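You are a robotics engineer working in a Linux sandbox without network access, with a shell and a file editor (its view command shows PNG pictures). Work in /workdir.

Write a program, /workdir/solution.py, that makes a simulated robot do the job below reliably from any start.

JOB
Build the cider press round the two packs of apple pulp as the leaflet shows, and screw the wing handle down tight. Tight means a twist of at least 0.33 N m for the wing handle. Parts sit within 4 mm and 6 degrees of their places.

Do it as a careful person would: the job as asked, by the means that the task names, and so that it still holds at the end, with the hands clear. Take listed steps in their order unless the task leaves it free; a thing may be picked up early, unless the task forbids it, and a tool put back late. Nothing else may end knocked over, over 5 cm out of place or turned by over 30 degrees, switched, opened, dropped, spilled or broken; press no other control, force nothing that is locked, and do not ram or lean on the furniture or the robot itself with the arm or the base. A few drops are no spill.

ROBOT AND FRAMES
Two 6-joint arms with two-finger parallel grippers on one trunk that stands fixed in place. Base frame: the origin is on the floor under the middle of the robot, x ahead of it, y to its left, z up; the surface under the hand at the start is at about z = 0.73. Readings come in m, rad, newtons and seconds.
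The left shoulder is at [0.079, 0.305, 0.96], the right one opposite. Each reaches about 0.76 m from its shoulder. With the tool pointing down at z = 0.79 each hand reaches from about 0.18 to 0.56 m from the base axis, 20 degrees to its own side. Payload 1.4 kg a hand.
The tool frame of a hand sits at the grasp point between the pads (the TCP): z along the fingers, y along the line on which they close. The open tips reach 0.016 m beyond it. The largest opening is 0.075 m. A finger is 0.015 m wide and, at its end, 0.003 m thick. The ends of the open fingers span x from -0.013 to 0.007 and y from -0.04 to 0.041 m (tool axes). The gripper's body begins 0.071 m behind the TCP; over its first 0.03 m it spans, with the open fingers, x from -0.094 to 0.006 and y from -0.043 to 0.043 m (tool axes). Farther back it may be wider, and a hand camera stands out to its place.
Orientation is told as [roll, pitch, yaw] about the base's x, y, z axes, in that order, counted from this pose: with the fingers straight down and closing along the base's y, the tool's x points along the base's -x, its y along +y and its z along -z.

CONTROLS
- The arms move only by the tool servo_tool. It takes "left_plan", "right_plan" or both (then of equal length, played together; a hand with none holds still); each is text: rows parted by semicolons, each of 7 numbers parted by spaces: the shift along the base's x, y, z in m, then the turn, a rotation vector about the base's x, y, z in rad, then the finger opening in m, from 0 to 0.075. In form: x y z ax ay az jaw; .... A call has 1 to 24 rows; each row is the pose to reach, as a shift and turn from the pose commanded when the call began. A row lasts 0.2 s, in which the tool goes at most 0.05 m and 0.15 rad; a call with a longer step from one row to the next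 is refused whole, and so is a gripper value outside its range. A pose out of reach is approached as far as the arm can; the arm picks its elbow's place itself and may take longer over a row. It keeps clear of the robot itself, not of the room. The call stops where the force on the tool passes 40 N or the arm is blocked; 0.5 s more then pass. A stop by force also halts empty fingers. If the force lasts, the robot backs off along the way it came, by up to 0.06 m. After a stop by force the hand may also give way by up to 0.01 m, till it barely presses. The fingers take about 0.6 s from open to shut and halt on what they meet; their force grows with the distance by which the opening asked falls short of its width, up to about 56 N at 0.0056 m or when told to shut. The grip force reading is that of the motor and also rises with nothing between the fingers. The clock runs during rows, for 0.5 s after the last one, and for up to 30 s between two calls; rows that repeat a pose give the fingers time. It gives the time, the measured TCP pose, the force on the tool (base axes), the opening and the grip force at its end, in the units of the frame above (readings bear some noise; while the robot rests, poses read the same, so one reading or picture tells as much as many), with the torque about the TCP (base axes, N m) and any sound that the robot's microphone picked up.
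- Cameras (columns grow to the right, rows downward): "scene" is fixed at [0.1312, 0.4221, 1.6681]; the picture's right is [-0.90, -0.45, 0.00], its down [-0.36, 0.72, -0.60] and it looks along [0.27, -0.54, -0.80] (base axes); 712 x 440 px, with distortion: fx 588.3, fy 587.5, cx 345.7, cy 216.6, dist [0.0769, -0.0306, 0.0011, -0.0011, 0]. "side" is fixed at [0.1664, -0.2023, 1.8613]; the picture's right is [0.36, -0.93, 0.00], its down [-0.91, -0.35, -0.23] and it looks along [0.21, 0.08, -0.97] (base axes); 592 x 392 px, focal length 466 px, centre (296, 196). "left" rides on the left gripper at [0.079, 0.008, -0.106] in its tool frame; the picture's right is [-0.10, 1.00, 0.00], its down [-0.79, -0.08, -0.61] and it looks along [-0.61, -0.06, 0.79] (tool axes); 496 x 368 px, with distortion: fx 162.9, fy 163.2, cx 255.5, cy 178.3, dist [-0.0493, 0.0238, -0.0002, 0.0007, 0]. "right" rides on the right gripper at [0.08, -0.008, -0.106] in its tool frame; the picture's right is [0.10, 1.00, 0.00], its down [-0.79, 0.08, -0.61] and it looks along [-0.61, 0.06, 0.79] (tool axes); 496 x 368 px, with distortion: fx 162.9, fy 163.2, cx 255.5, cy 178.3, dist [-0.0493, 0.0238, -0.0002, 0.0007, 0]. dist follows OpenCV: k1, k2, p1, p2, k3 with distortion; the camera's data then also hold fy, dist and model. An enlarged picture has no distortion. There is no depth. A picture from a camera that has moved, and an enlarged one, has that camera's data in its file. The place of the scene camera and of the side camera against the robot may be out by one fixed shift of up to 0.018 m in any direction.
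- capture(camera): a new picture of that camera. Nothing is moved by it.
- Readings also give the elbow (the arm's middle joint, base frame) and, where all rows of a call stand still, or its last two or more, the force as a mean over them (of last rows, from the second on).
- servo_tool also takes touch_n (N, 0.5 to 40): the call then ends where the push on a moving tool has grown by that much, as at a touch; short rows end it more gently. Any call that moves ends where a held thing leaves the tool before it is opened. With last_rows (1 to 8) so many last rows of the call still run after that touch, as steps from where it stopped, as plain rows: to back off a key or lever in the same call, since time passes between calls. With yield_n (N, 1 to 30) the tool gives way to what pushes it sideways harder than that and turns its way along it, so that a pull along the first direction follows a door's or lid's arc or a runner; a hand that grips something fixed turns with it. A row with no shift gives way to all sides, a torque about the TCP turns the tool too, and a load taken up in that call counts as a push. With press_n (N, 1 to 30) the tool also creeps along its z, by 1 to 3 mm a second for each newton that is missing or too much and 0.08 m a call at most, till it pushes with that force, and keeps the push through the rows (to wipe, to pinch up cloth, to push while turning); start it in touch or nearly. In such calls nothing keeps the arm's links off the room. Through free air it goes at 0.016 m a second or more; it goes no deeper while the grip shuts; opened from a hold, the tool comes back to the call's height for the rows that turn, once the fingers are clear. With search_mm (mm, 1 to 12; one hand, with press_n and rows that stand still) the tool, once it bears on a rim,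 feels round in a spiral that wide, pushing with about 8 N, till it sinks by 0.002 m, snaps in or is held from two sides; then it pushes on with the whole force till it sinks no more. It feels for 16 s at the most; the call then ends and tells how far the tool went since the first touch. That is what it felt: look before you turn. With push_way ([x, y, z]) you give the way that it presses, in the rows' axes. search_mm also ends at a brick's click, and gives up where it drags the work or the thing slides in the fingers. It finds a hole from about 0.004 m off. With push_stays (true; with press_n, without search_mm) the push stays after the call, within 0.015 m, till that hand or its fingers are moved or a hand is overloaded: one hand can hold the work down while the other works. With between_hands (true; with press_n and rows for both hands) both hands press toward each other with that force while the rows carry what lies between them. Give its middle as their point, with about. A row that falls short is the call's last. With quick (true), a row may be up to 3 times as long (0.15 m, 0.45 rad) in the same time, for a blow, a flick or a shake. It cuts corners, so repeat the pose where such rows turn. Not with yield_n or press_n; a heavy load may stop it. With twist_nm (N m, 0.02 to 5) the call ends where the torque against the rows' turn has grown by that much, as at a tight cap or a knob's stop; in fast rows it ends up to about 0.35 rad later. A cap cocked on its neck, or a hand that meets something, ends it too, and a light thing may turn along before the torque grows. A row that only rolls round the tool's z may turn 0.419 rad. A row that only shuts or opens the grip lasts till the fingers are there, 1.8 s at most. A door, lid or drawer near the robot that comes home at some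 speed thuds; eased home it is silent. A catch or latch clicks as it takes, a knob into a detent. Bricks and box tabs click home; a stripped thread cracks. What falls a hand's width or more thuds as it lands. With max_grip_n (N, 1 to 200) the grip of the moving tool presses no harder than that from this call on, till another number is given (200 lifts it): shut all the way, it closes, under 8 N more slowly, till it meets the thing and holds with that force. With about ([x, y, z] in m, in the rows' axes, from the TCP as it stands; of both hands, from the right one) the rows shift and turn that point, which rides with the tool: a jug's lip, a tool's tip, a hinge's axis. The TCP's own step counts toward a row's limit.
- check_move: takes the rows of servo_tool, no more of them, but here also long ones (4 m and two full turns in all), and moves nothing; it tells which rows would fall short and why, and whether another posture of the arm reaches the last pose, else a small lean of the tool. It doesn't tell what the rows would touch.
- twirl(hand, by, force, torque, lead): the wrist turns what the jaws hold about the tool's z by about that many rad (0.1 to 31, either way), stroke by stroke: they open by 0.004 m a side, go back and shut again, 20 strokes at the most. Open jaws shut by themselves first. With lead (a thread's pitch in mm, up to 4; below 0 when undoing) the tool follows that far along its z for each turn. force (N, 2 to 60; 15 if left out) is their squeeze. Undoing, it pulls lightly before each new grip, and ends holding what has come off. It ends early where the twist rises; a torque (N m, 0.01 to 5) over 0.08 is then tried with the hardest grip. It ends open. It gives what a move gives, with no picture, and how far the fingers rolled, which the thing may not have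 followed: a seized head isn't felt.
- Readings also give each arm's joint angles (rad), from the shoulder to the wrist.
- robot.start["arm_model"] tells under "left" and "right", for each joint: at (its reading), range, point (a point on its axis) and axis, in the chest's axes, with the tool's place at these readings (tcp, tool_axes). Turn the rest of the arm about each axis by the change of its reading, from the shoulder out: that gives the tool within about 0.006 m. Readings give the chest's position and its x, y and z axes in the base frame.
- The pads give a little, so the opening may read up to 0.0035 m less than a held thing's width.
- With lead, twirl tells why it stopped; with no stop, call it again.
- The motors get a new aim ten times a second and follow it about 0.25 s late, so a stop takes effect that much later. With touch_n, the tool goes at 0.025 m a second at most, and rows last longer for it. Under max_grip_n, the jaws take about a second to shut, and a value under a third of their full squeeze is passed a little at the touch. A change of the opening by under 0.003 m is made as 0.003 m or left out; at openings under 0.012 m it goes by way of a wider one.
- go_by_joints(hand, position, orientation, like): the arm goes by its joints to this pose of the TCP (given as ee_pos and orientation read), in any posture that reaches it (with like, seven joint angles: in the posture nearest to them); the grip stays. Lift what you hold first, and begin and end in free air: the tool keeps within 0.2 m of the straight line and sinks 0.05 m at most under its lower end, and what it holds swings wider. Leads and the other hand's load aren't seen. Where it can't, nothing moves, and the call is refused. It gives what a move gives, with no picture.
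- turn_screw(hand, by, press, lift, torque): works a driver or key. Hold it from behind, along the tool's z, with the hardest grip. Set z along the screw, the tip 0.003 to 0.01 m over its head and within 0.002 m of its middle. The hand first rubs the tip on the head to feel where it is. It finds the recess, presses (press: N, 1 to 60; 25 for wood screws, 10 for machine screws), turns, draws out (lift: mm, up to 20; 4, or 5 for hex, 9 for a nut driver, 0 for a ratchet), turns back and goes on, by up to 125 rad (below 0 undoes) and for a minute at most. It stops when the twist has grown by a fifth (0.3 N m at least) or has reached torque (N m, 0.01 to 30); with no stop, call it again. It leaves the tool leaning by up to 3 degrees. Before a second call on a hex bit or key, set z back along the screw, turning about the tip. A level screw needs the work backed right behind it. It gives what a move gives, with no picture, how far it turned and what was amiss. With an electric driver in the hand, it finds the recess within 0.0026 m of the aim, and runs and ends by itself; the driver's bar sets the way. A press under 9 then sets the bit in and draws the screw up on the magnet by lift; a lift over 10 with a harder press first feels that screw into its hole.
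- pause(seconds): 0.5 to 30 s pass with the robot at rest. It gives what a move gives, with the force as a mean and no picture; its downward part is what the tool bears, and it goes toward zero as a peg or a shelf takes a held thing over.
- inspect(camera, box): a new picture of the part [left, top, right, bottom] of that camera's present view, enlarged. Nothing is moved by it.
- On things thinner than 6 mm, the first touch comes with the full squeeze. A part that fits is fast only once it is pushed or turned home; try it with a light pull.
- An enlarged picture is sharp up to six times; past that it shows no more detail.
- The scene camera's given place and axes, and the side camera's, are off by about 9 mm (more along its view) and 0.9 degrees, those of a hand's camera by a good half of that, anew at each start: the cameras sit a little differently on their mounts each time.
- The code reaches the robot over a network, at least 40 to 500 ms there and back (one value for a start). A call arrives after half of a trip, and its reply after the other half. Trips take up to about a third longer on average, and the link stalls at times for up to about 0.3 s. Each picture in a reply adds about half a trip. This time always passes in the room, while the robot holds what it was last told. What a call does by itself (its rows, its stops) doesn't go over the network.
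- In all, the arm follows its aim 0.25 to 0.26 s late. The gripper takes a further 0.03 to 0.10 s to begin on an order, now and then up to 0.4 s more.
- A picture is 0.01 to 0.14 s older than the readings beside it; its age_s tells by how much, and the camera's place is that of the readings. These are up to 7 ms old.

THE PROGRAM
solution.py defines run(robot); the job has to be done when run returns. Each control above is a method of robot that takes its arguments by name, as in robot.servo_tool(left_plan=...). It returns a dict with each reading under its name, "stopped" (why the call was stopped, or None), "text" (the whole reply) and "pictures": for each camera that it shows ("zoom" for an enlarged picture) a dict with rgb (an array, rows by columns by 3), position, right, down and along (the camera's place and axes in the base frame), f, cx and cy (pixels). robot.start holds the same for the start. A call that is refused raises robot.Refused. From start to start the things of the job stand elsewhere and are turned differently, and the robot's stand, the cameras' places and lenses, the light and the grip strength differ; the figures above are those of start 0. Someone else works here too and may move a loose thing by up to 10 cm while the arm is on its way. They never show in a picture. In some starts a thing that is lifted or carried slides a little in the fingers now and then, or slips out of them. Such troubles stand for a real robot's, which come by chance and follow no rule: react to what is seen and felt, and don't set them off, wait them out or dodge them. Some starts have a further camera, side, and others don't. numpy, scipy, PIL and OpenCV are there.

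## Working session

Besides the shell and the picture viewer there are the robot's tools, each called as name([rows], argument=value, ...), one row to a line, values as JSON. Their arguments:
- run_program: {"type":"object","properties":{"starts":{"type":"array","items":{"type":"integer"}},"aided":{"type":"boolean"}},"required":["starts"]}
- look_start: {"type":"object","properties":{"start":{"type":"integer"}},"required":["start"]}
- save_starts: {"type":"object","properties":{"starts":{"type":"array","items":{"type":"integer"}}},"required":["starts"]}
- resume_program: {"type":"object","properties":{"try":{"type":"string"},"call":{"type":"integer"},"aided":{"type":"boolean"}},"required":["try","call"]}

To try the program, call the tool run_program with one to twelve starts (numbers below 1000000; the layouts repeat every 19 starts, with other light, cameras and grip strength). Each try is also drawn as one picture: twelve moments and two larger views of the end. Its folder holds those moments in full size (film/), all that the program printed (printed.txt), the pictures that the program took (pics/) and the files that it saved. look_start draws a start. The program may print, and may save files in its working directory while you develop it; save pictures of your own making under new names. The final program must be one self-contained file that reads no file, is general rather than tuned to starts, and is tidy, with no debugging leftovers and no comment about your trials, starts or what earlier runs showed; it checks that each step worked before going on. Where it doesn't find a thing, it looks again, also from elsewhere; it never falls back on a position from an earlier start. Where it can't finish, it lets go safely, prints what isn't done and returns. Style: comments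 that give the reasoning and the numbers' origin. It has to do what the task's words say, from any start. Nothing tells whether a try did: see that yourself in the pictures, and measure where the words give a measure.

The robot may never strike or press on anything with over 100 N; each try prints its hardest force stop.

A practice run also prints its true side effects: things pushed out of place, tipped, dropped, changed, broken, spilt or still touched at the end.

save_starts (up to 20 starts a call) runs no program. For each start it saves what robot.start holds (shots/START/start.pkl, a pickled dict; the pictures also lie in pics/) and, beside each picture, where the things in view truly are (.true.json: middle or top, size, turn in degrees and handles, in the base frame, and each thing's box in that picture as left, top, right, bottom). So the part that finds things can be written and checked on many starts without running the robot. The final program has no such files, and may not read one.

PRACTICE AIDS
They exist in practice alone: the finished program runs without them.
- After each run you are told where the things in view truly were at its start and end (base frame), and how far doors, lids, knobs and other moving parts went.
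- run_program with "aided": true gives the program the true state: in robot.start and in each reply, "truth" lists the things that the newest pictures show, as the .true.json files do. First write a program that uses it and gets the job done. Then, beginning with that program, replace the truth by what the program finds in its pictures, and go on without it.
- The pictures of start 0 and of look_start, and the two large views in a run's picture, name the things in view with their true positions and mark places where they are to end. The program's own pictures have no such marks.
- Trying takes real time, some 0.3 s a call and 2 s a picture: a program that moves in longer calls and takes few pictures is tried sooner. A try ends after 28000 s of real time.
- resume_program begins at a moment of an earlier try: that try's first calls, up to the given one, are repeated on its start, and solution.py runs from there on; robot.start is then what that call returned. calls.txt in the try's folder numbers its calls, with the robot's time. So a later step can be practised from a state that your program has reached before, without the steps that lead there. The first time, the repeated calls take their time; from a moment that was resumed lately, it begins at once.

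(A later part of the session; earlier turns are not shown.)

```bash
cd /workdir; cat src/g_arm.py src/h_sight.py src/i_cell.py
```

```text
# ---------------------------------------------------------------------- arms
class Trouble(Exception):
    """A step did not go as planned."""


class Arm:
    """One arm: where its tool truly is, and moves to true poses.

    The true joint angles are the read ones plus fixed offsets (the task gives 2
    to 6 degrees at the tool) plus a sag in proportion to the hand's lever about
    each joint. What is left is play, a twist of the tool that fades as it moves.
    """

    PLAY = spread6(0.8, 0.15)

    def __init__(self, robot, belief, hand):
        self.robot, self.belief, self.hand = robot, belief, hand
        self.errors = np.zeros(18)
        offsets, sags = [0.02, 0.02, 0.025, 0.05, 0.05, 0.04], [0, 0.03, 0.03, 0.1, 0.1, 0.1]
        self.slot = belief.enrol(self, np.r_[offsets, sags, self.PLAY])
        self.reading = self.held = None
        self.read(robot.start)
        self.aim, self.jaw = self.reading, self.opening

    def read(self, reply):
        self.angles = joints_of(self.hand, reply[self.hand + "_joint angles"])
        turn = Rotation.from_euler("xyz", reply[self.hand + "_orientation"]).as_matrix()
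        # The pose and the joint angles are read with separate noise, so their mean is better than either.
        reading = blend(pose(turn @ TOOL_DOWN, reply[self.hand + "_ee_pos"]), fk(self.hand, self.angles), 0.4)
        self.opening = reply[self.hand + "_finger_gap"]
        self.force, self.torque = (np.array(reply[self.hand + key]) for key in ("_wrist_force", "_wrist_torque"))
        if self.reading is not None:
            shift, turn = gap(self.reading, reading)
            keep = math.exp(-norm(shift) / 0.08 - norm(turn) / 0.4 - 0.06 * (norm(shift) > 0.00025))
            play, cov = slice(self.slot.start + 12, self.slot.stop), self.belief.cov
            self.errors[12:] *= keep
            cov[play] *= keep
            cov[:, play] *= keep
            cov[play, play] += np.diag(self.PLAY ** 2) * (1 - keep ** 2)
        self.reading = reading
        self.levers = self.levers_at(self.angles)
        self.residue = inv(fk(self.hand, self.angles)) @ reading
        self.correct(0)

    def levers_at(self, q):
        """Each joint's lever to the weight of the gripper, which centres 0.1 m behind the TCP."""
        frames = links(self.hand, q)
        weight = frames[..., 6, :3, :] @ [-0.04, 0, -0.1, 1]
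        arms = weight[..., None, :] - frames[..., :6, :3, 3]
        axes = np.stack([frames[..., n, :3, k] for n, k in enumerate(JOINT_AXES)], -2)
        return -np.cross(axes, arms)[..., 2]

    def bias(self, q):
        return self.errors[:6] + self.errors[6:12] * self.levers_at(q)

    def correct(self, errors):
        self.errors = self.errors + errors
        self.q = self.angles + self.errors[:6] + self.errors[6:12] * self.levers
        self.T = nudged(fk(self.hand, self.q) @ self.residue, self.errors[12:])

    def jacobian(self):
        J, twists = np.zeros((6, len(self.belief.cov))), joint_twists(self.hand, self.q)
        J[:, self.slot] = np.c_[twists, twists * self.levers, adjoint(self.T)]
        return J

    def solve(self, T):
        return ik(self.hand, T, self.q - self.angles)

    def bodies(self, q=None, opening=None, tool=None):
        """Shapes and poses of the fingers, palm, camera and limbs, now or at other joint angles."""
        frames = links(self.hand, self.q if q is None else q)
        if tool is None:
            tool = self.T if q is None else frames[..., 6, :, :]
        return (hand_bodies(tool, self.opening if opening is None else opening)
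                + [(shape, frames[..., joint, :, :]) for joint, shape in LIMBS])

    def as_read(self, q):
        """The tool pose that the motors read at the true joint angles q."""
        return fk(self.hand, q - self.bias(q - (self.q - self.angles)))

    def run(self, aims, **options):
        """Command a row for each of `aims` (poses as the motors read them); returns why it stopped, or None."""
        for k in range(0, len(aims), 24):
            rows = [np.r_[np.concatenate(gap(self.aim, T)), self.jaw] for T in aims[k:k + 24]]
            plan = "; ".join(" ".join(f"{value:.5f}" for value in row) for row in rows)
            reply = self.robot.servo_tool(**{self.hand + "_plan": plan}, **options)
            self.read(reply)
            self.aim = self.reading if reply["stopped"] else aims[k:k + 24][-1]
            if reply["stopped"]:
                return reply["stopped"]
        return None

    def paced(self, aims, pace):
        """Rows from the present aim through `aims`, of at most `pace` m and 4 rad a metre of it, easing in and out."""
        aims = [self.aim, *aims]
        steps = [max(norm(d) / pace, norm(w) / min(0.14, 4 * pace + 0.02), 1e-6)
                 for d, w in map(gap, aims, aims[1:])]
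        marks = np.r_[0, np.cumsum(steps)]
        n = math.ceil(marks[-1] + (1.0 if marks[-1] > 1 else 0))
        speed = np.ones(n)
        speed[[0, -1]] = 0.5 if n > 2 else 1
        rows = []
        for mark in np.cumsum(speed) / speed.sum() * marks[-1]:
            k = min(np.searchsorted(marks, mark) - 1, len(steps) - 1)
            rows.append(blend(aims[k], aims[k + 1], (mark - marks[k]) / steps[k]))
        return rows

    def follow(self, path):
        """Go through true joint angles in free air."""
        self.aim = self.reading
        stopped = self.run(self.paced(list(self.as_read(np.array(path))), 0.03 if self.held else 0.042))
        if stopped:
            raise Trouble(f"the {self.hand} arm was stopped on its way: {stopped}")

    def aim_for(self, T):
        """The aim that takes the tool to the true pose T, if it trails its aim as it does now."""
        here, there = (self.as_read(self.solve(X)[0]) for X in (self.T, T))
        shift, turn = gap(here, there)
        return pose(rot(turn) @ self.aim[:3, :3], self.aim[:3, 3] + shift)

    def line(self, T, pace=0.015, **options):
        """Go straight to the true pose T."""
        n = 1 + int(norm(gap(self.T, T)[0]) / 0.03 + norm(gap(self.T, T)[1]) / 0.2)
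        return self.run(self.paced([self.aim_for(blend(self.T, T, (k + 1) / n)) for k in range(n)], pace), **options)

    def settle(self, T, within=0.0012, point=np.zeros(3), tries=4):
        """Go straight to T in free air, and on till `point` (tool frame) is `within` of its place."""
        for _ in range(tries):
            if norm(apply(self.T, point) - apply(T, point)) < within and norm(gap(self.T, T)[1]) < 8 * within:
                break
            stopped = self.line(T)
            if stopped:
                raise Trouble(f"the {self.hand} arm was stopped: {stopped}")

    def fingers(self, opening, **options):
        self.jaw = min(0.075, max(0.0, opening))
        self.run([self.aim] * 2, **options)


# --------------------------------------------------------------------- sight
class Camera(Frame):
    """A camera, fixed or on an arm. The task gives 9 mm and 0.9 degrees for the former, half for the latter."""

    def __init__(self, belief, name, picture, arm=None):
        self.name, self.lens = name, View(picture)
        if arm:
            super().__init__(belief, arm, inv(arm.reading) @ self.lens.given, spread6(4, 0.6))
        else:
            super().__init__(belief, None, self.lens.given, spread6([10, 10, 14], 0.9))

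    def box_round(self, pts):
        """The part of the picture that holds the points, enlarged six times at the most; None if out of view."""
        pts = apply(inv(self.T), pts)
        px = self.lens.project(pts[pts[:, 2] > 0.02])
        size = np.array([self.lens.width, self.lens.height], float)
        if not self.lens.inside(px).any():
            return None
        low, high = np.clip(px.min(0), 0, size), np.clip(px.max(0), 0, size)
        half = size / 2 * min(1, max(1 / 6, 1.12 * ((high - low) / size).max()))
        middle = np.clip((low + high) / 2, half, size - half)
        return [int(round(v)) for v in np.r_[middle - half, middle + half]]


class Outline:
    """The edge samples of a shape at pose X (camera frame) that neither it nor `screens` hide."""

    def __init__(self, lens, shape, X, screens=(), most=500):
        self.lens = lens
        points, tangents, stretch, sharp = shape.outline(inv(X)[:3, 3])
        pick = np.linspace(0, len(points) - 1, min(len(points), 2 * most)).astype(int)
        self.points, self.tangents = points[pick], tangents[pick]
        ends = apply(X, sharp[pick])
        ranges = np.linalg.norm(ends, axis=1)
        px, _, length = self.place(X)
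        keep = lens.inside(px) & (ends[:, 2] > 0.02) & (length * ranges > 0.25 * lens.focal[0])
        for k, (screen, T) in enumerate([(shape, X), *screens]):
            if keep.any():
                rays = (ends[keep] / ranges[keep, None]) @ T[:3, :3]
                keep[keep] = screen.depth(inv(T)[:3, 3], rays, 0.0006) > ranges[keep] - (0.003 if k else 0.0012)
        self.points, self.tangents = self.points[keep], self.tangents[keep]
        self.count = int(keep.sum())
        self.scale = lens.focal[0] / np.maximum(ends[keep, 2], 0.02)
        _, index, members = np.unique(stretch[pick][keep], return_inverse=True, return_counts=True)
        # A stretch of edge counts as one measurement, and a short one as less.
        self.share = 1 / np.maximum(members[index], 4)

    def place(self, X):
        """Pixels and normals of the samples at pose X, and how many pixels a metre along the edge makes."""
        px = self.lens.project(apply(X, self.points))
        along = (self.lens.project(apply(X, self.points + 1e-4 * self.tangents)) - px) / 1e-4
        length = np.linalg.norm(along, axis=1) + 1e-9
        return px, along[:, ::-1] * [-1, 1] / length[:, None], length

    def motion(self, X):
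        """How the pixels move with a twist of the shape: [sample, 2, 6]."""
        px = self.lens.project(apply(X, self.points))
        moved = np.array([nudged(X, 1e-6 * twist) for twist in np.eye(6)])
        return np.moveaxis(self.lens.project(apply(moved, self.points)) - px, 0, 2) / 1e-6

    def error(self, rough):
        """Spread (px) of a stretch about the model, for a shape that is true to `rough` m."""
        return np.hypot(0.45, rough * self.scale)

    def promise(self, X, rough):
        """The information on the pose that a picture is likely to give, if half of the edges show."""
        J = np.einsum("nij,ni->nj", self.motion(X), self.place(X)[1])
        return J.T @ (J * (0.5 * self.share / self.error(rough) ** 2)[:, None])


class Fit:
    """The pose of an outline that suits a picture best, from a start and held by a prior at X0."""

    def __init__(self, view, outline, X0, prior, rough, start, gates):
        firmness, error = np.linalg.inv(prior), outline.error(rough)
        X = nudged(X0, start)
        for gate in (*gates, 0, 0):
            gate = np.hypot(gate, np.hypot(0.9, error))
            px, normals, _ = outline.place(X)
            offsets, strengths = view.edges_near(px, normals, int(2.5 * gate.max() + 1))
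            strengths = strengths * np.exp(-0.5 * (offsets / gate[:, None]) ** 2)
            best = np.arange(outline.count), strengths.argmax(1)
            miss, match = offsets[best], strengths[best]
            J = np.einsum("nij,ni->nj", outline.motion(X), normals)
            weights = match * outline.share / (gate ** 2 - 0.9 ** 2)
            self.pose, self.info, self.pull = X, J.T @ (J * weights[:, None]), J.T @ (weights * miss)
            away = twist_of(inv(X0) @ X)
            X = nudged(X, np.linalg.solve(self.info + firmness, self.pull - firmness @ away))
        self.stretches = outline.share.sum()
        self.quality = float(match @ outline.share / self.stretches)
        self.surprise = float(away @ firmness @ away)
        self.merit = 3 * self.quality * min(self.stretches, 40) - self.surprise / 2


def match(view, outline, X0, prior, rough):
    """Fit an outline to a picture; where the prior leaves it more than a few pixels, try many starts."""
    px, normals, _ = outline.place(X0)
    motion = outline.motion(X0)
    across = np.einsum("nij,ni->nj", motion, normals)
    reach = math.sqrt(np.einsum("ni,ij,nj->n", across, prior, across).mean())
    fits = [Fit(view, outline, X0, prior, rough, np.zeros(6), [min(reach, 5), min(reach / 2, 2)])]
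    if reach > 2:
        rng = np.random.default_rng(1)
        root = np.linalg.cholesky(prior)
        few = rng.permutation(outline.count)[:160]
        draws = 1.3 * rng.normal(size=(int(min(4000, 300 * reach)), 6))
        blur = min(8, 2 + int(reach / 4))
        while True:
            moved = px[few] + np.einsum("nij,hj->hni", motion[few] @ root, draws)
            scores = view.edge_score(moved, normals[few], blur).mean(1) - 0.002 * (draws ** 2).sum(1)
            draws = draws[np.argsort(-scores)[:25]]
            if blur <= 1:
                break
            draws = np.vstack([draws, np.repeat(draws, 30, 0) + rng.normal(size=(750, 6)) * min(0.5, blur / reach)])
            blur = int(blur / 1.5)
        tried = [np.zeros(6)]
        for twist in draws @ root.T:
            if len(tried) < 5 and all(np.abs(across @ (twist - other)).mean() > 1.5 for other in tried):
                tried.append(twist)
                fits.append(Fit(view, outline, X0, prior, rough, twist, [3, 2, 1]))
    return max(fits, key=lambda fit: fit.merit)


# ------------------------------------------------------------- the workplace
class Thing(Frame):
    def __init__(self, belief, kind, parent, local, spread):
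        super().__init__(belief, parent, local, spread)
        self.kind, self.shape, self.name = kind, kind.shape, kind.name
        self.fitted = False


class Cell:
    """The robot, its cameras and the things before it, as far as they are known."""

    def __init__(self, robot):
        self.robot, self.belief, self.kinds = robot, Belief(), part_kinds()
        self.arms = {hand: Arm(robot, self.belief, hand) for hand in SIDE}
        self.cameras = {name: Camera(self.belief, name, picture, self.arms.get(name))
                        for name, picture in robot.start["pictures"].items()}
        self.things, self.pan = [], None
        # The table, and the plate and post of the robot's own stand.
        self.fixtures = [(box_shape(0.2, 1.2, -1.2, 1.2, 0.6, TABLE_Z, step=0.5), np.eye(4)),
                         (box_shape(-0.2, 0.16, -0.42, 0.42, 0.8, 0.875, step=0.02), np.eye(4)),
                         (box_shape(-0.17, -0.07, -0.05, 0.05, 0.875, 1.7, step=0.03), np.eye(4))]

    def add(self, kind, parent, local, spread):
        self.things.append(Thing(self.belief, self.kinds[kind], parent, local, spread))
        return self.things[-1]

    def other(self, arm):
        return next(a for a in self.arms.values() if a is not arm)

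    def screens(self, camera, but=None):
        """All that may hide something from a camera, in the camera's frame."""
        bodies = [(t.shape, t.T) for t in self.things if t is not but]
        for arm in self.arms.values():
            own = arm is camera.parent
            bodies += [body for body in arm.bodies() if not (own and body[0] is STALK)]
        to_camera = inv(camera.T)
        return [(shape, to_camera @ T) for shape, T in bodies + self.fixtures[1:3]]

    def picture(self, camera, box=None):
        reply = self.robot.inspect(camera=camera.name, box=box) if box else self.robot.capture(camera=camera.name)
        return View(next(iter(reply["pictures"].values())))

    def track(self, view, camera, thing):
        """Fit a thing to a picture and take the result in. Returns the fit, or None if too little is in view."""
        X = inv(camera.T) @ thing.T
        outline = Outline(view, thing.shape, X, self.screens(camera, thing))
        if outline.share.sum() < 3:
            return None
        prior = self.belief.spread(thing, camera) + np.diag(spread6(0.3, 0.1) ** 2)
        fit = match(view, outline, X, prior, thing.kind.rough)
        fit.good = fit.quality > 0.4 and fit.surprise < 40
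        if fit.good:
            self.take_in(fit, thing, camera)
        return fit

    def take_in(self, fit, frame, camera):
        # However many edges agree, lens and model leave about 0.1 mm and 0.05 degrees.
        soften = np.linalg.inv(np.eye(6) + fit.info @ np.diag(spread6(0.1, 0.05) ** 2))
        self.belief.fuse(frame, camera, fit.pose, soften @ fit.info, soften @ fit.pull)

    def look(self, camera, things, pts=None):
        """Take a picture round `pts` (or round the things) and track the things in turn."""
        box = camera.box_round(np.vstack([apply(t.T, t.shape.points) for t in things]) if pts is None else pts)
        if box is None:
            return {}
        view = self.picture(camera, box)
        fits = {thing: self.track(view, camera, thing) for thing in things}
        return {thing: fit for thing, fit in fits.items() if fit}

    def measure(self, thing, base, point, enough, most=3, also=()):
        """Look from the cameras that tell most, till `point` of a thing is known against `base` to `enough` (m).

        Returns the fits of the thing.
        """
        near = apply(base.T, base.shape.points) if isinstance(base, Thing) else np.zeros((0, 3))
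        near = near[np.linalg.norm(near - apply(thing.T, point), axis=1) < 0.07]
        pts = np.vstack([apply(thing.T, thing.shape.points), near])
        things = [t for t in (base, *also, thing) if isinstance(t, Thing)]
        cameras, fits = list(self.cameras.values()), []

        def doubt(cov):
            H = adjoint(pose(None, -point)) @ self.belief.relation(thing, base)
            spread = H @ cov @ H.T
            return math.sqrt(np.trace(spread[:3, :3]) + 0.025 ** 2 * np.trace(spread[3:, 3:]))

        def promise(camera):
            box, cov = camera.box_round(pts), self.belief.cov
            for t in things if box else ():
                X = inv(camera.T) @ t.T
                outline = Outline(camera.lens.enlarged(box), t.shape, X, self.screens(camera, t), 150)
                if outline.share.sum() >= 3:
                    H, info = self.belief.relation(t, camera), outline.promise(X, t.kind.rough)
                    PH = cov @ H.T
                    cov = cov - PH @ np.linalg.solve(np.eye(6) + info @ H @ PH, info) @ PH.T
            return doubt(cov)

        while cameras and len(fits) < most:
            now, outlook = doubt(self.belief.cov), [promise(camera) for camera in cameras]
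            if any(fit.good for fit in fits) and (now < enough or min(outlook) > 0.88 * now):
                break
            fit = self.look(cameras.pop(int(np.argmin(outlook))), things, pts).get(thing)
            fits += [fit] if fit else []
        return fits

    def find_fingers(self, arm):
        """A hand's camera sits some millimetres off its given place: measure that on the fingers."""
        camera, jaws = self.cameras[arm.hand], finger_shape([1, -1], arm.opening)
        view = self.picture(camera, camera.box_round(apply(arm.T, jaws.edges[jaws.edges[:, 14] < 2, :3])))
        X = inv(camera.T) @ arm.T
        prior = self.belief.spread(arm, camera) + np.diag(spread6(0.3, 0.1) ** 2)
        fit = match(view, Outline(view, jaws, X), X, prior, 0.0004)
        if fit.quality > 0.45:
            self.take_in(fit, arm, camera)
        return fit.quality > 0.45

    def obstacles(self, arm=None, skip=()):
        """What `arm` must keep clear of; with no arm, all that stays where it is."""
        bodies = [(t.shape, t.T) for t in self.things if t not in skip and not isinstance(t.parent, Arm)]
        if arm:
            other = self.other(arm)
            bodies += other.bodies() + ([(other.held.shape, other.held.T)] if other.held else [])
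        return bodies + self.fixtures


def room(bodies, obstacles, cap=0.012):
    """For each pose of the moving bodies, the least gap to the obstacles, up to `cap`.

    The palm, the camera and the limbs are known less well than the fingers, and count as that much larger.
    """
    boxes = np.array([apply(T, shape.corners) for shape, T in obstacles])
    lows, highs = boxes.min(1), boxes.max(1)
    gaps = np.full(len(bodies[0][1]), cap)
    for shape, poses in bodies:
        extra = MARGINS.get(shape, 0.0)
        box = apply(poses, shape.corners)
        near = ((box.min(1)[:, None] < highs + cap + extra) & (box.max(1)[:, None] > lows - cap - extra)).all(2)
        for k in np.nonzero(near.any(0))[0]:
            rows = np.nonzero(near[:, k] & (gaps > 0))[0]
            if len(rows):
                gaps[rows] = np.minimum(gaps[rows], clearance(shape, poses[rows], *obstacles[k], cap + extra) - extra)
    return gaps


MARGINS = {PALM: 0.002, STALK: 0.003, **{shape: 0.006 for _, shape in LIMBS}}
```

```bash
cd /workdir; cat src/j_plan.py src/k_work.py exp/dev.py exp/e5.py fake.py mk.sh devlib.py
```

```text
# ------------------------------------------------------------------ planning
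class Seat:
    """Where a part belongs, as a pose in the pan's frame.

    `entry` is the height over that pose at which the part meets what guides it,
    and `drops` are the heights from which it may be let go.
    """

    def __init__(self, kind, local, entry, drops):
        self.kind, self.local, self.entry, self.drops = kind, local, entry, drops


def seats():
    """The leaflet's steps 2 to 8. Heights follow from stacking the parts on the pan's floor."""
    def at(z, yaw=0.0, out=0.0):
        return pose(rz(yaw), rz(yaw) @ [out, 0, z])
    walls, plates = SLOT_TOP - PAN_FLOOR, PAN_FLOOR + PACK_H
    block = plates + PLATE_H
    collar = block + BLOCK_H
    wing = collar + COLLAR_H
    hoop = PAN_FLOOR + STAVE[2] - 0.0157
    return ([Seat("pack", at(PAN_FLOOR, a), walls, [0.001, 0.005]) for a in (0, math.pi)]
            + [Seat("stave", at(PAN_FLOOR, a * DEG, SLOT_R), walls, [0.001, 0.005, 0.009])
               for a in (22.5, -22.5, -67.5, 67.5, -112.5, 112.5, -157.5, 157.5)]
            + [Seat("hoop", at(hoop), 0.0157, [0.001, 0.005])]
            + [Seat("plate", at(plates, a), hoop + 0.0187 - plates, [0.001, 0.006, 0.012]) for a in (0, math.pi)]
            + [Seat("block", at(block), SPINDLE_TOP - block, [0.001, 0.008, 0.016]),
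               Seat("collar", at(collar), SPINDLE_TOP - collar, [0.001, 0.008, 0.016]),
               Seat("wing", at(SPINDLE_TOP - 0.003), 0.003, [0.0])])


def shortfall(arm, stages, obstacles):
    """The cost, for each candidate, of passing through `stages`; infinite where it can't.

    A stage is the tool's poses, the fingers' openings and the shape and poses of
    a load, or None. Poses near a joint's limit or near an obstacle cost more.
    """
    solved = [arm.solve(tools) for tools, _, _ in stages]
    reserve = np.min([r for _, r in solved], 0)
    gaps = np.where(reserve > 0.04, 0.008, 0.0)
    for (tools, openings, load), (q, _) in zip(stages, solved):
        rows = np.nonzero(gaps > 0.0008)[0]
        if len(rows):
            bodies = arm.bodies(q[rows], openings[rows], tools[rows]) + ([(load[0], load[1][rows])] if load else [])
            gaps[rows] = np.minimum(gaps[rows], room(bodies, obstacles, 0.008))
    cost = 1.5 * np.maximum(1 - reserve / 0.35, 0) ** 2 + 1.5 * (1 - gaps / 0.008) ** 2
    return np.where(gaps > 0.0008, cost, np.inf)


def ways_off(tools):
    """The shifts by which open fingers may come and go: along themselves, or from above."""
    return [-0.05 * tools[..., :3, 2], np.broadcast_to(0.045 * UP, tools[..., :3, 2].shape)]


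class Choice:
    """For each grip, the cheapest of the ways that were offered."""

    def __init__(self, n):
        self.cost, self.ways = np.full(n, np.inf), [None] * n

    def offer(self, rows, costs, way):
        for k in np.nonzero(costs < self.cost[rows])[0]:
            self.cost[rows[k]], self.ways[rows[k]] = costs[k], way(k)


def pickups(cell, arm, thing, rows):
    """How the grips `rows` of a thing could be taken where it is: (grip in its frame, opening, way off)."""
    kind, choice = thing.kind, Choice(len(thing.kind.tools))
    obstacles = cell.obstacles(skip=[thing])
    for turn in kind.turns:
        for spare, extra in ((0.024, 0), (0.012, 0.3), (0.007, 0.8)):
            for way in (0, 1):
                todo = rows[choice.cost[rows] > extra + 0.2 * way]
                grips = turn @ kind.tools[todo]
                tools, openings = thing.T @ grips, np.minimum(kind.widths[todo] + spare, 0.075)
                off = ways_off(tools)[way]
                stages = [(shifted(tools, s * off), openings, None) for s in (0, 0.3, 0.6, 1)]
                stages.append((shifted(tools, 0.04 * UP), kind.widths[todo], None))
                costs = shortfall(arm, stages, obstacles) + extra + 0.2 * way
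                for stage in stages[1:4]:
                    good = np.nonzero(np.isfinite(costs))[0]
                    if len(good):
                        gaps = room(hand_bodies(stage[0][good], openings[good]), [(thing.shape, thing.T)], 0.002)
                        costs[good[gaps < 0.001]] = np.inf
                choice.offer(todo, costs, lambda k: (grips[k], openings[k], off[k]))
    return choice


def placings(cell, arm, thing, seat, grips, widths):
    """How a thing held by each of `grips` could be seated: (its pose in the pan, drop, opening, way off)."""
    choice, obstacles = Choice(len(grips)), cell.obstacles(skip=[thing])
    for turn in thing.kind.turns:
        goal = cell.pan.T @ seat.local @ turn
        above = shifted(goal @ grips, (seat.entry + 0.008) * UP)
        rows = np.nonzero(np.isfinite(shortfall(arm, [(above, widths, None)], obstacles)))[0]
        for drop in seat.drops:
            for spare, extra in ((0.016, 0), (0.009, 0.2), (0.005, 0.6)):
                for way in (0, 1):
                    extras = extra + 0.2 * way + 60 * drop
                    todo = rows[choice.cost[rows] > extras]
                    tools, openings = shifted(goal @ grips[todo], drop * UP), np.minimum(widths[todo] + spare, 0.075)
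                    off = ways_off(tools)[way]
                    stages = [(shifted(tools, s * off), openings, None) for s in (0, 0.3, 0.6, 1)]
                    stages += [(shifted(tools, seat.entry / 2 * UP), widths[todo], None), (above[todo], widths[todo], None)]
                    costs = shortfall(arm, stages, obstacles) + extras
                    for stage in stages[1:4]:
                        good = np.nonzero(np.isfinite(costs))[0]
                        if len(good):
                            gaps = room(hand_bodies(stage[0][good], openings[good]), [(thing.shape, goal)], 0.002)
                            costs[good[gaps < 0.0005]] = np.inf
                    choice.offer(todo, costs, lambda k: (seat.local @ turn, drop, openings[k], off[k]))
    return choice


LEVERS = np.array([0.5, 0.5, 0.4, 0.28, 0.22, 0.14])    # how far the hand moves, at most, for a rad of each joint


def route(cell, arm, goal):
    """A path of joint angles to `goal` that keeps 14 mm from everything, or what its ends allow; None if none is found.

    It is the shortest way over a roadmap whose legs are only checked when they are wanted.
    """
    obstacles, rng = cell.obstacles(arm), np.random.default_rng(2)

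    def gaps(q):
        bodies = arm.bodies(q, np.full(len(q), arm.opening))
        return room(bodies + ([(arm.held.shape, bodies[2][1] @ arm.held.local)] if arm.held else []), obstacles, 0.015)

    def length(i, j):
        return norm((nodes[i] - nodes[j]) * LEVERS)

    def clear(i, j):
        s = np.linspace(0, 1, 2 + int(length(i, j) / 0.008))
        need = np.full(len(s), 0.014)
        for end, k, away in ((0, i, s), (1, j, 1 - s)):
            if k == end:
                need = np.minimum(need, end_gaps[end] - 0.0015 + 0.06 * away * length(i, j))
        q = nodes[i] + np.outer(s, nodes[j] - nodes[i])
        return all((gaps(q[k::3]) >= need[k::3]).all() for k in range(min(3, len(s))))

    nodes = [arm.q, goal]
    end_gaps, checked = gaps(np.array(nodes)), {}
    lifted = np.array([shifted(fk(arm.hand, q), shift) for q in nodes for shift in
                       [(-back, 0, up) for up in (0.02, 0.05, 0.085, 0.125) for back in (0, 0.04)]])
    q, reserve = arm.solve(lifted)
    nodes += list(q[reserve > 0.02])
    for scatter in (0.0, 0.15, 0.3, 0.5, 0.5):
        if scatter:
            pairs = np.array(nodes)[rng.integers(len(nodes), size=(2, 60))]
            q = pairs[0] + rng.random((60, 1)) * (pairs[1] - pairs[0]) + scatter * rng.normal(size=(60, 6))
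            q = q[arm.solve(fk(arm.hand, q))[1] > 0.1]
            q = q[np.abs(arm.solve(fk(arm.hand, q))[0] - q).max(1) < 1e-6]
            nodes += list(q[gaps(q) >= 0.014][:20]) if len(q) else []
        for _ in range(80):
            queue, reached, path = [(0.0, [0])], set(), None
            while queue and path is None:
                cost, way = heapq.heappop(queue)
                if way[-1] == 1:
                    path = way
                elif way[-1] not in reached:
                    reached.add(way[-1])
                    for k in set(range(len(nodes))) - reached:
                        if checked.get((way[-1], k), True):
                            heapq.heappush(queue, (cost + length(way[-1], k) + 0.01, way + [k]))
            if path is None:
                break
            for leg in zip(path, path[1:]):
                if leg not in checked:
                    checked[leg] = clear(*leg)
                if not checked[leg]:
                    break
            else:
                return [nodes[i] + s * (nodes[j] - nodes[i]) for i, j in zip(path, path[1:])
                        for s in np.linspace(0, 1, 2 + int(length(i, j) / 0.02))[1:]]
    return None


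def viewpoint(camera, eye, target, roll=0.0):
    """The tool's pose that puts its camera at `eye` and shows `target` clear of the fingers."""
    sight = unit(np.subtract(target, eye))
    heading = np.subtract(target, [SWIVEL_X, SIDE[camera.name] * SWIVEL_Y, 0]) * [1, 1, 0]
    y = rot(roll * sight) @ unit(np.cross(heading + 0.5 * UP, sight))
    # The fingers begin 30 degrees off the tool's z as the camera sees them; aim 12 degrees off.
    R = np.c_[np.cross(y, sight), y, sight] @ ry(12 * DEG)
    return pose(R, np.array(eye) - R @ camera.local[:3, 3])


# ------------------------------------------------------------------ handling
class Worker:
    """Takes, carries and seats parts."""

    def __init__(self, cell):
        self.cell = cell

    def travel(self, arm, T):
        """Take the tool to the pose T, round whatever is in the way."""
        q, reserve = arm.solve(T)
        path = route(self.cell, arm, q) if reserve > 0 else None
        if path is None:
            raise Trouble(f"no free way for the {arm.hand} arm")
        arm.follow(path)

    def grasp(self, arm, thing, grip, width, opening, off):
        cell = self.cell
        arm.fingers(opening)
        self.travel(arm, shifted(thing.T @ grip, off))
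        thing.loosen(spread6([1, 1, 0.2], [0.2, 0.2, 1]))
        cell.measure(thing, arm, grip[:3, 3], 0.0012, 2)
        arm.settle(shifted(thing.T @ grip, off), 0.002)
        arm.settle(thing.T @ grip)
        arm.fingers(0)
        log('grasp', thing.name, 'gap', mm(arm.opening), 'width', mm(width), REC.last[arm.hand+'_grasp_force'])
        if not width - 0.006 < arm.opening < width + 0.003:
            raise Trouble(f"the fingers missed the {thing.name}")
        self.hold(arm, thing, grip)

    def hold(self, arm, thing, grip):
        """Closing, the pads have centred the thing and turned it flat against them."""
        thing.attach(arm)
        arm.held = thing
        thing.loosen(spread6([1, 4, 1], [4, 2, 4]), arm.T)
        A = adjoint(inv(grip))
        firm = 1 / spread6([4, 0.5, 4], [0.7, 6, 0.7]) ** 2
        self.cell.belief.fuse(thing, arm, inv(grip), A.T @ np.diag(firm) @ A)

    def let_go(self, arm, parent, opening, off):
        thing = arm.held
        arm.fingers(opening)
        thing.attach(parent)
        arm.held = None
        arm.line(shifted(arm.T, off))


import pickle, os, time, sys, traceback
np.set_printoptions(precision=4,suppress=True,linewidth=200)
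_LOG=open('log.txt','w')
def log(*a):
    print('%3d'%REC.n,*a,file=_LOG,flush=True)
def mm(v): return np.round(np.asarray(v)*1000,1)
def dg(v): return np.round(np.asarray(v)/DEG,2)
class Rec:
    def __init__(s,robot):
        s.r=robot; s.start=robot.start; s.Refused=robot.Refused; s.n=0; s.f=open('rec.pkl','wb'); s.dump('start',{},robot.start); s.last=robot.start; s.truth=robot.start.get('truth')
    def dump(s,name,k,r):
        r=dict(r); r['pictures']={c:{**p,'rgb':cv2.imencode('.png',p['rgb'])[1]} for c,p in r.get('pictures',{}).items()}
        pickle.dump((name,k,r),s.f); s.f.flush()
    def __getattr__(s,name):
        def f(**k):
            r=getattr(s.r,name)(**k); s.n+=1; s.dump(name,k,r); s.last=r; s.truth=r.get('truth',s.truth)
            extra=[l for l in r['text'].split('\n') if l and not l.startswith(('left','right','time_s','chest','picture'))]
            if name not in('capture','inspect') and (r['stopped'] or extra): log('   >>',name,r['stopped'],extra)
            return r
        return f
_PEND=[]
def _flush():
    if _PEND:
        n,im=_PEND.pop(); os.makedirs('ov',exist_ok=True); cv2.imwrite('ov/%03d.jpg'%n,im,[1,88])
_pic=Cell.picture
def picture(self,camera,box=None):
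    _flush(); v=_pic(self,camera,box); v.sc=744/v.width
    im=cv2.resize(v.rgb[:,:,::-1],None,fx=v.sc,fy=v.sc,interpolation=cv2.INTER_CUBIC); cv2.putText(im,'%d %s'%(REC.n,camera.name),(3,18),0,0.6,(0,255,255),2)
    _PEND.append((REC.n,im)); return v
Cell.picture=picture
_match=match
def match(view,outline,X0,prior,rough):
    fit=_match(view,outline,X0,prior,rough); fit.X0=X0
    if _PEND and hasattr(view,'sc'):
        for p in (outline.place(fit.pose)[0]+.5)*view.sc-.5: cv2.circle(_PEND[0][1],(int(p[0]*16),int(p[1]*16)),10,(0,255,0) if fit.quality>0.4 else (255,0,255),-1,cv2.LINE_AA,4)
    return fit
_track=Cell.track
def track(self,view,camera,thing,*a,**k):
    fit=_track(self,view,camera,thing,*a,**k)
    if fit:
        t=twist_of(inv(fit.X0)@fit.pose); log('  see',camera.name,thing.name,'q%.2f n%.0f s%.0f'%(fit.quality,fit.stretches,fit.surprise),mm(t[:3]),dg(t[3:]),'' if fit.good else 'BAD')
    return fit
Cell.track=track
NAMES={'oak stave':'stave','pack of apple pulp':'pack','half round plate':'plate','basket hoop':'hoop','bridge block':'block','thrust collar':'collar'}
def true_things(s):
    import json,glob
    d={}
    for f in glob.glob(f'/workdir/shots/{s%19}/pics/*.true.json'):
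        for t in json.load(open(f))['things']: d[(t['name'],tuple(t['centre']))]=t
    return list(d.values())
def seed_truth(c,s):
    tr=true_things(s); t=[t for t in tr if 'pan' in t['name']][0]
    c.pan=c.add('pan',None,pose(rz((t['yaw']+90)*DEG),[*t['centre'][:2],0.73])@pose(None,[0.0125,0,0]),spread6([5,5,0.3],[.05,.05,2])); st=[]
    for t in tr:
        k=NAMES.get(t['name'])
        if not k or t['tilt']>8: continue
        off={'pack':0.0282,'plate':0.0295}.get(k,0)
        c.add(k,None,pose(rz((t['yaw']+90)*DEG),[*t['centre'][:2],t['foot_top_z'][0]])@pose(None,[-off,0,0]),spread6([3,3,0.7],[.6,.6,2]))
        if k=='stave': st.append(c.things[-1].T)
    c.rack=c.add('rack',None,pose(st[0][:3,:3],[*np.mean([T[:2,3] for T in st],0),0.73]),spread6([3,3,0.3],[.05,.05,1]))
def run(robot):
    global REC
    REC=Rec(robot); s=int(os.getcwd().split('start')[-1].split('_')[0])
    try: main(REC,s)
    except Exception:
        log(traceback.format_exc()); print(traceback.format_exc()[-600:])
    _flush()
def survey(c,w):
    P=c.pan.T[:3,3]+[0,0,0.06]
    for h,arm in c.arms.items():
        arm.fingers(0.075); q=np.array([SIDE[h]*0.6,-0.3,0.2,-0.3,0,0]); arm.follow([arm.q+s*(q-arm.q) for s in np.linspace(0,1,20)[1:]])
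        log('fingers',c.find_fingers(arm))
    for name in c.cameras:
        if name not in SIDE: c.look(c.cameras[name],[c.pan])
    for h,arm in c.arms.items():
        cam=c.cameras[h]; home=arm.T; s=SIDE[h]; base=np.array([0.06,0.3*s,0]); u=unit((P-base)*[1,1,0]); v=np.cross(UP,u)
        for back,side,up,roll in ((0.2,0,0.33,0),(0.16,0.14,0.27,0.7),(0.16,-0.14,0.27,-0.7),(0.28,0,0.22,0)):
            for more in np.arange(0,0.3,0.03):
                T=viewpoint(cam,P-(back+more)*u+side*v+up*UP,P,roll); q,r=arm.solve(T)
                if r>0.2: break
            if r<0.1: continue
            w.travel(arm,T); c.look(cam,[c.pan])
        w.travel(arm,home)
        log(h,'offs',dg(arm.errors[:6]),'sag',arm.errors[6:12],'mount',mm(cam.local[:3,3]))
def fetch(c,w,arm,th,seat):
    k=th.kind; pl=placings(c,arm,th,seat,k.tools,k.widths); pk=pickups(c,arm,th,np.nonzero(np.isfinite(pl.cost))[0])
    tot=pl.cost+pk.cost+k.costs; i=tot.argmin(); log('plan',th.name,tot[i],mm(k.widths[i]),mm(k.tools[i][:3,3]),k.tools[i][:3,2])
    grip,op,off=pk.ways[i]; w.grasp(arm,th,grip,k.widths[i],op,off); arm.line(shifted(arm.T,0.04*UP)); arm.width=k.widths[i]
    th.loosen(spread6(0.5,1),arm.T); c.measure(th,arm,np.zeros(3),0.001,2)
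    return pl.ways[i]
def state(c,arm,th,local,tag):
    d,r=gap(c.pan.T@local,th.T); R=(c.pan.T@local)[:3,:3]; log(tag,'off',mm(d@R),dg(r@R),'F',arm.force,'aim-read',mm(gap(arm.reading,arm.aim)[0]),'gap',mm(arm.opening))
def seat_it(c,w,arm,th,seat,way,release=True):
    local,drop,op,off=way; at=lambda h,d=np.zeros(3): shifted(c.pan.T@local,h*UP+d)@inv(th.local)
    w.travel(arm,at(seat.entry+0.01))
    for _ in range(2):
        th.loosen(spread6(0.3,0.3),arm.T); c.measure(th,c.pan,np.zeros(3),0.0004,3); state(c,arm,th,local,'measured')
        arm.settle(at(seat.entry+0.005),0.0006,th.local[:3,3]); state(c,arm,th,local,'settled')
    ex=(c.pan.T@local)[:3,0]
    arm.line(at(seat.entry-0.004),0.003); state(c,arm,th,local,'down')
    height=lambda: th.T[2,3]-(c.pan.T@local)[2,3]
    for a in (0.0015,0.003):
        if height()<seat.entry-0.002: break
        A=arm.aim; arm.run([shifted(A,ex*a*s) for s in (0.5,1,0.5,0,-.5,-1,-.5,0)]); state(c,arm,th,local,'wiggle')
    if not release: return
    arm.line(shifted(arm.T,(drop-height())*UP),0.005); state(c,arm,th,local,'home')
    c.measure(th,c.pan,np.zeros(3),0.0002,1); state(c,arm,th,local,'home seen')
    w.let_go(arm,c.pan,op,off); th.reset(c.pan,local,spread6(2,1.5)); th.fitted=True
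    c.measure(th,c.pan,np.zeros(3),0.0005,3); state(c,arm,th,local,'released')
def main(robot,s):
    c=Cell(robot); seed_truth(c,s); w=Worker(c); survey(c,w); S=seats(); L,R=c.arms['left'],c.arms['right']
    near=lambda k: min([t for t in c.things if t.name==k and not t.fitted],key=lambda t:t.T[0,3]+0.1*t.T[1,3])
    for seat in (S[0],S[1],S[2],S[5]):
        th=near(seat.kind); way=fetch(c,w,L,th,seat); seat_it(c,w,L,th,seat,way)
# kinematic stand-in for the robot: smoke tests without the simulator
import sys,os,pickle,numpy as np,time
src=open('/workdir/solution.py').read(); s=int(sys.argv[1])
os.makedirs(f'/tmp/fake_start{s}',exist_ok=True); os.chdir(f'/tmp/fake_start{s}'); G={}; exec(compile(src,'solution.py','exec'),G); globals().update({k:v for k,v in G.items() if not k.startswith('__')})
class Fake:
    Refused=ValueError
    def __init__(f):
        f.start=pickle.load(open(f'/workdir/shots/{s}/start.pkl','rb')); f.st=dict(f.start)
        f.T={h:pose(Rotation.from_euler('xyz',f.st[h+'_orientation']).as_matrix()@TOOL_DOWN,f.st[h+'_ee_pos']) for h in SIDE}
    def servo_tool(f,**k):
        for h in SIDE:
            if h+'_plan' not in k: continue
            rows=np.array([r.split() for r in k[h+'_plan'].split(';')],float); prev=np.zeros(7); assert len(rows)<=24
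            for r in rows:
                assert norm(r[:3]-prev[:3])<=0.05 and norm(rotvec(rot(r[3:6])@rot(prev[3:6]).T))<=0.15,(r,prev); prev=r
            T=f.T[h]=pose(rot(r[3:6])@f.T[h][:3,:3],f.T[h][:3,3]+r[:3]); q,res=ik(h,T); S=SIDE[h]; p=np.pi/2
            assert res>-0.2,res
            f.st[h+'_joint angles']=[-S*q[0],q[1],0,q[2]+p,q[3]+p,S*q[4]+p,S*q[5]]; f.st[h+'_ee_pos']=T[:3,3]; f.st[h+'_orientation']=Rotation.from_matrix(T[:3,:3]@TOOL_DOWN).as_euler('xyz')
            f.st[h+'_finger_gap']=r[6] if r[6]>0 else sys._getframe(4).f_locals.get('width',0.01)
        return {**f.st,'pictures':{},'stopped':None,'text':''}
    def inspect(f,camera,box=None):
        p=dict(f.start['pictures'][camera]); p['rgb']=p['rgb']*0
        if box: z=p['rgb'].shape[1]/(box[2]-box[0]); p.update(f=p['f']*z,fy=p['f']*z,cx=(p['cx']-box[0])*z,cy=(p['cy']-box[1])*z,dist=[0]*5)
        return {'pictures':{'zoom':p},'stopped':None,'text':''}
    capture=inspect
t=time.time(); run(Fake()); print('%.0f s'%(time.time()-t))
#!/bin/bash
# mk.sh exp/eX.py : development build ; mk.sh final : the real thing
cd /workdir
if [ "$1" = final ]; then cat src/*.py > solution.py; else cat src/*.py exp/dev.py "$@" > solution.py; fi
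python3 -m py_compile solution.py
import pickle,glob,json,sys,os
for _f in sorted(glob.glob('/workdir/src/*.py')): exec(compile(open(_f).read(),_f,'exec'))
from mont import mont
np.set_printoptions(precision=4,suppress=True,linewidth=170)
def loadpics(run):
    log,pics=pickle.load(open(glob.glob(f'/workdir/runs/{run}*/log.pkl')[0],'rb'))
    for p in pics: p['rgb']=cv2.imdecode(p['png'],1)
    return log,pics
def samples(v,shape,T,occ=(),idx=None):
    """T: part in camera frame"""
    eye=inv(T)[:3,3]; P,Dn,ids,sharp=shape.outline(eye)
    Pc=apply(T,P); px=v.project(Pc); t=v.project(Pc+1e-4*Dn@T[:3,:3].T)-px; L=np.linalg.norm(t,axis=1)
    n=(t/(L[:,None]+1e-12))[:,::-1]*[-1,1]
    if idx is None:
        Ps=apply(T,sharp); dist=np.linalg.norm(Ps,axis=1)
        ok=v.inside(px)&(Pc[:,2]>0.02)&(L>0.25e-4*v.focal[0]/Pc[:,2])
        for sh,To in [(shape,T)]+list(occ):
            Ti=inv(To); ok&=sh.depth(Ti[:3,3],(Ps/dist[:,None])@Ti[:3,:3].T,0.0006)>dist-0.0012
        idx=np.nonzero(ok)[0]
    return Pc[idx],px[idx],n[idx],idx
def jac(v,Pc,c):
    px=v.project(Pc); J=[]
    for k in range(6):
        e=np.eye(3)[k%3]*1e-6
        J.append((v.project(Pc+(e if k<3 else np.cross(e,Pc-c)))-px)/1e-6)
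    return np.stack(J,-1)
def bump(T,d,c): return shifted(turned(T,d[3:],c),d[:3])
def match(v,px,n,sig):
    off,s=v.edges_near(px,n,int(2.5*sig+2)); w=s*np.exp(-0.5*(off/sig)**2); k=w.argmax(1); r=np.arange(len(px))
    return off[r,k],w[r,k]
def refine(v,shape,T,sigs=(6,4,3,2,1.5,1.2,1.2),occ=(),prior=(0.02,0.2)):
    for sig in sigs:
        Pc,px,n,_=samples(v,shape,T,occ)
        if len(px)<10: return T,0
        c=Pc.mean(0); J=np.einsum('nij,ni->nj',jac(v,Pc,c),n); r,w=match(v,px,n,sig)
        T=bump(T,np.linalg.solve(J.T@(J*w[:,None])/sig**2+np.diag(np.repeat(prior,3)**-2.),J.T@(w*r)/sig**2),c)
    return T,w.mean()
def draw(v,items,scale=1.0,label='',occ=(),gamma=1.0):
    im=cv2.resize((255*(v.rgb[:,:,::-1]/255.)**gamma).astype(np.uint8),None,fx=scale,fy=scale,interpolation=cv2.INTER_CUBIC)
    for k,(sh,T) in enumerate(items):
        Pc,px,n,_=samples(v,sh,T,[x for j,x in enumerate(items) if j!=k]+list(occ))
        for p in (px+.5)*scale-.5: cv2.circle(im,(int(round(p[0]*16)),int(round(p[1]*16))),8,(0,255,0),-1,cv2.LINE_AA,4)
    cv2.putText(im,label,(3,15),0,0.6,(0,255,255),2); return im
def rectify(v,T,o,a,b,ext,res=0.0002,grid=0.01,gamma=0.7):
    """T part in camera; plane o+s*a+t*b; ext=(s0,s1,t0,t1); t upward in picture"""
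    s=np.arange(ext[0],ext[1],res); t=np.arange(ext[3],ext[2],-res); S,Tt=np.meshgrid(s,t)
    P=np.array(o)+S[...,None]*np.array(a)+Tt[...,None]*np.array(b)
    im=cv2.remap(v.rgb[:,:,::-1].copy(),v.project(apply(T,P)).astype(np.float32),None,cv2.INTER_CUBIC)
    im=(255*(im/255.)**gamma).astype(np.uint8); ov=im.copy()
    for g in np.arange(np.ceil(ext[0]/grid),ext[1]/grid):
        x=int(round((g*grid-ext[0])/res)); cv2.line(ov,(x,0),(x,9999),(255,255,0),1); cv2.putText(im,'%d'%round(g*grid*1000),(x+1,10),0,0.35,(255,255,255))
    for g in np.arange(np.ceil(ext[2]/grid),ext[3]/grid):
        y=int(round((ext[3]-g*grid)/res)); cv2.line(ov,(0,y),(9999,y),(255,255,0),1); cv2.putText(im,'%d'%round(g*grid*1000),(1,y-1),0,0.35,(255,255,255))
    return cv2.addWeighted(im,0.7,ov,0.3,0)
def truth(s):
    d={}
    for f in glob.glob(f'/workdir/shots/{s}/pics/*.true.json'):
        for t in json.load(open(f))['things']: d[(t['name'],tuple(t['centre']))]=t
    return list(d.values())
def true_pan(s):
    t=[t for t in truth(s) if 'pan' in t['name']][0]; a=(t['yaw']+90)*DEG
    return pose(rz(a),[*t['centre'][:2],0.73])@pose(None,[0.0125,0,0])
```

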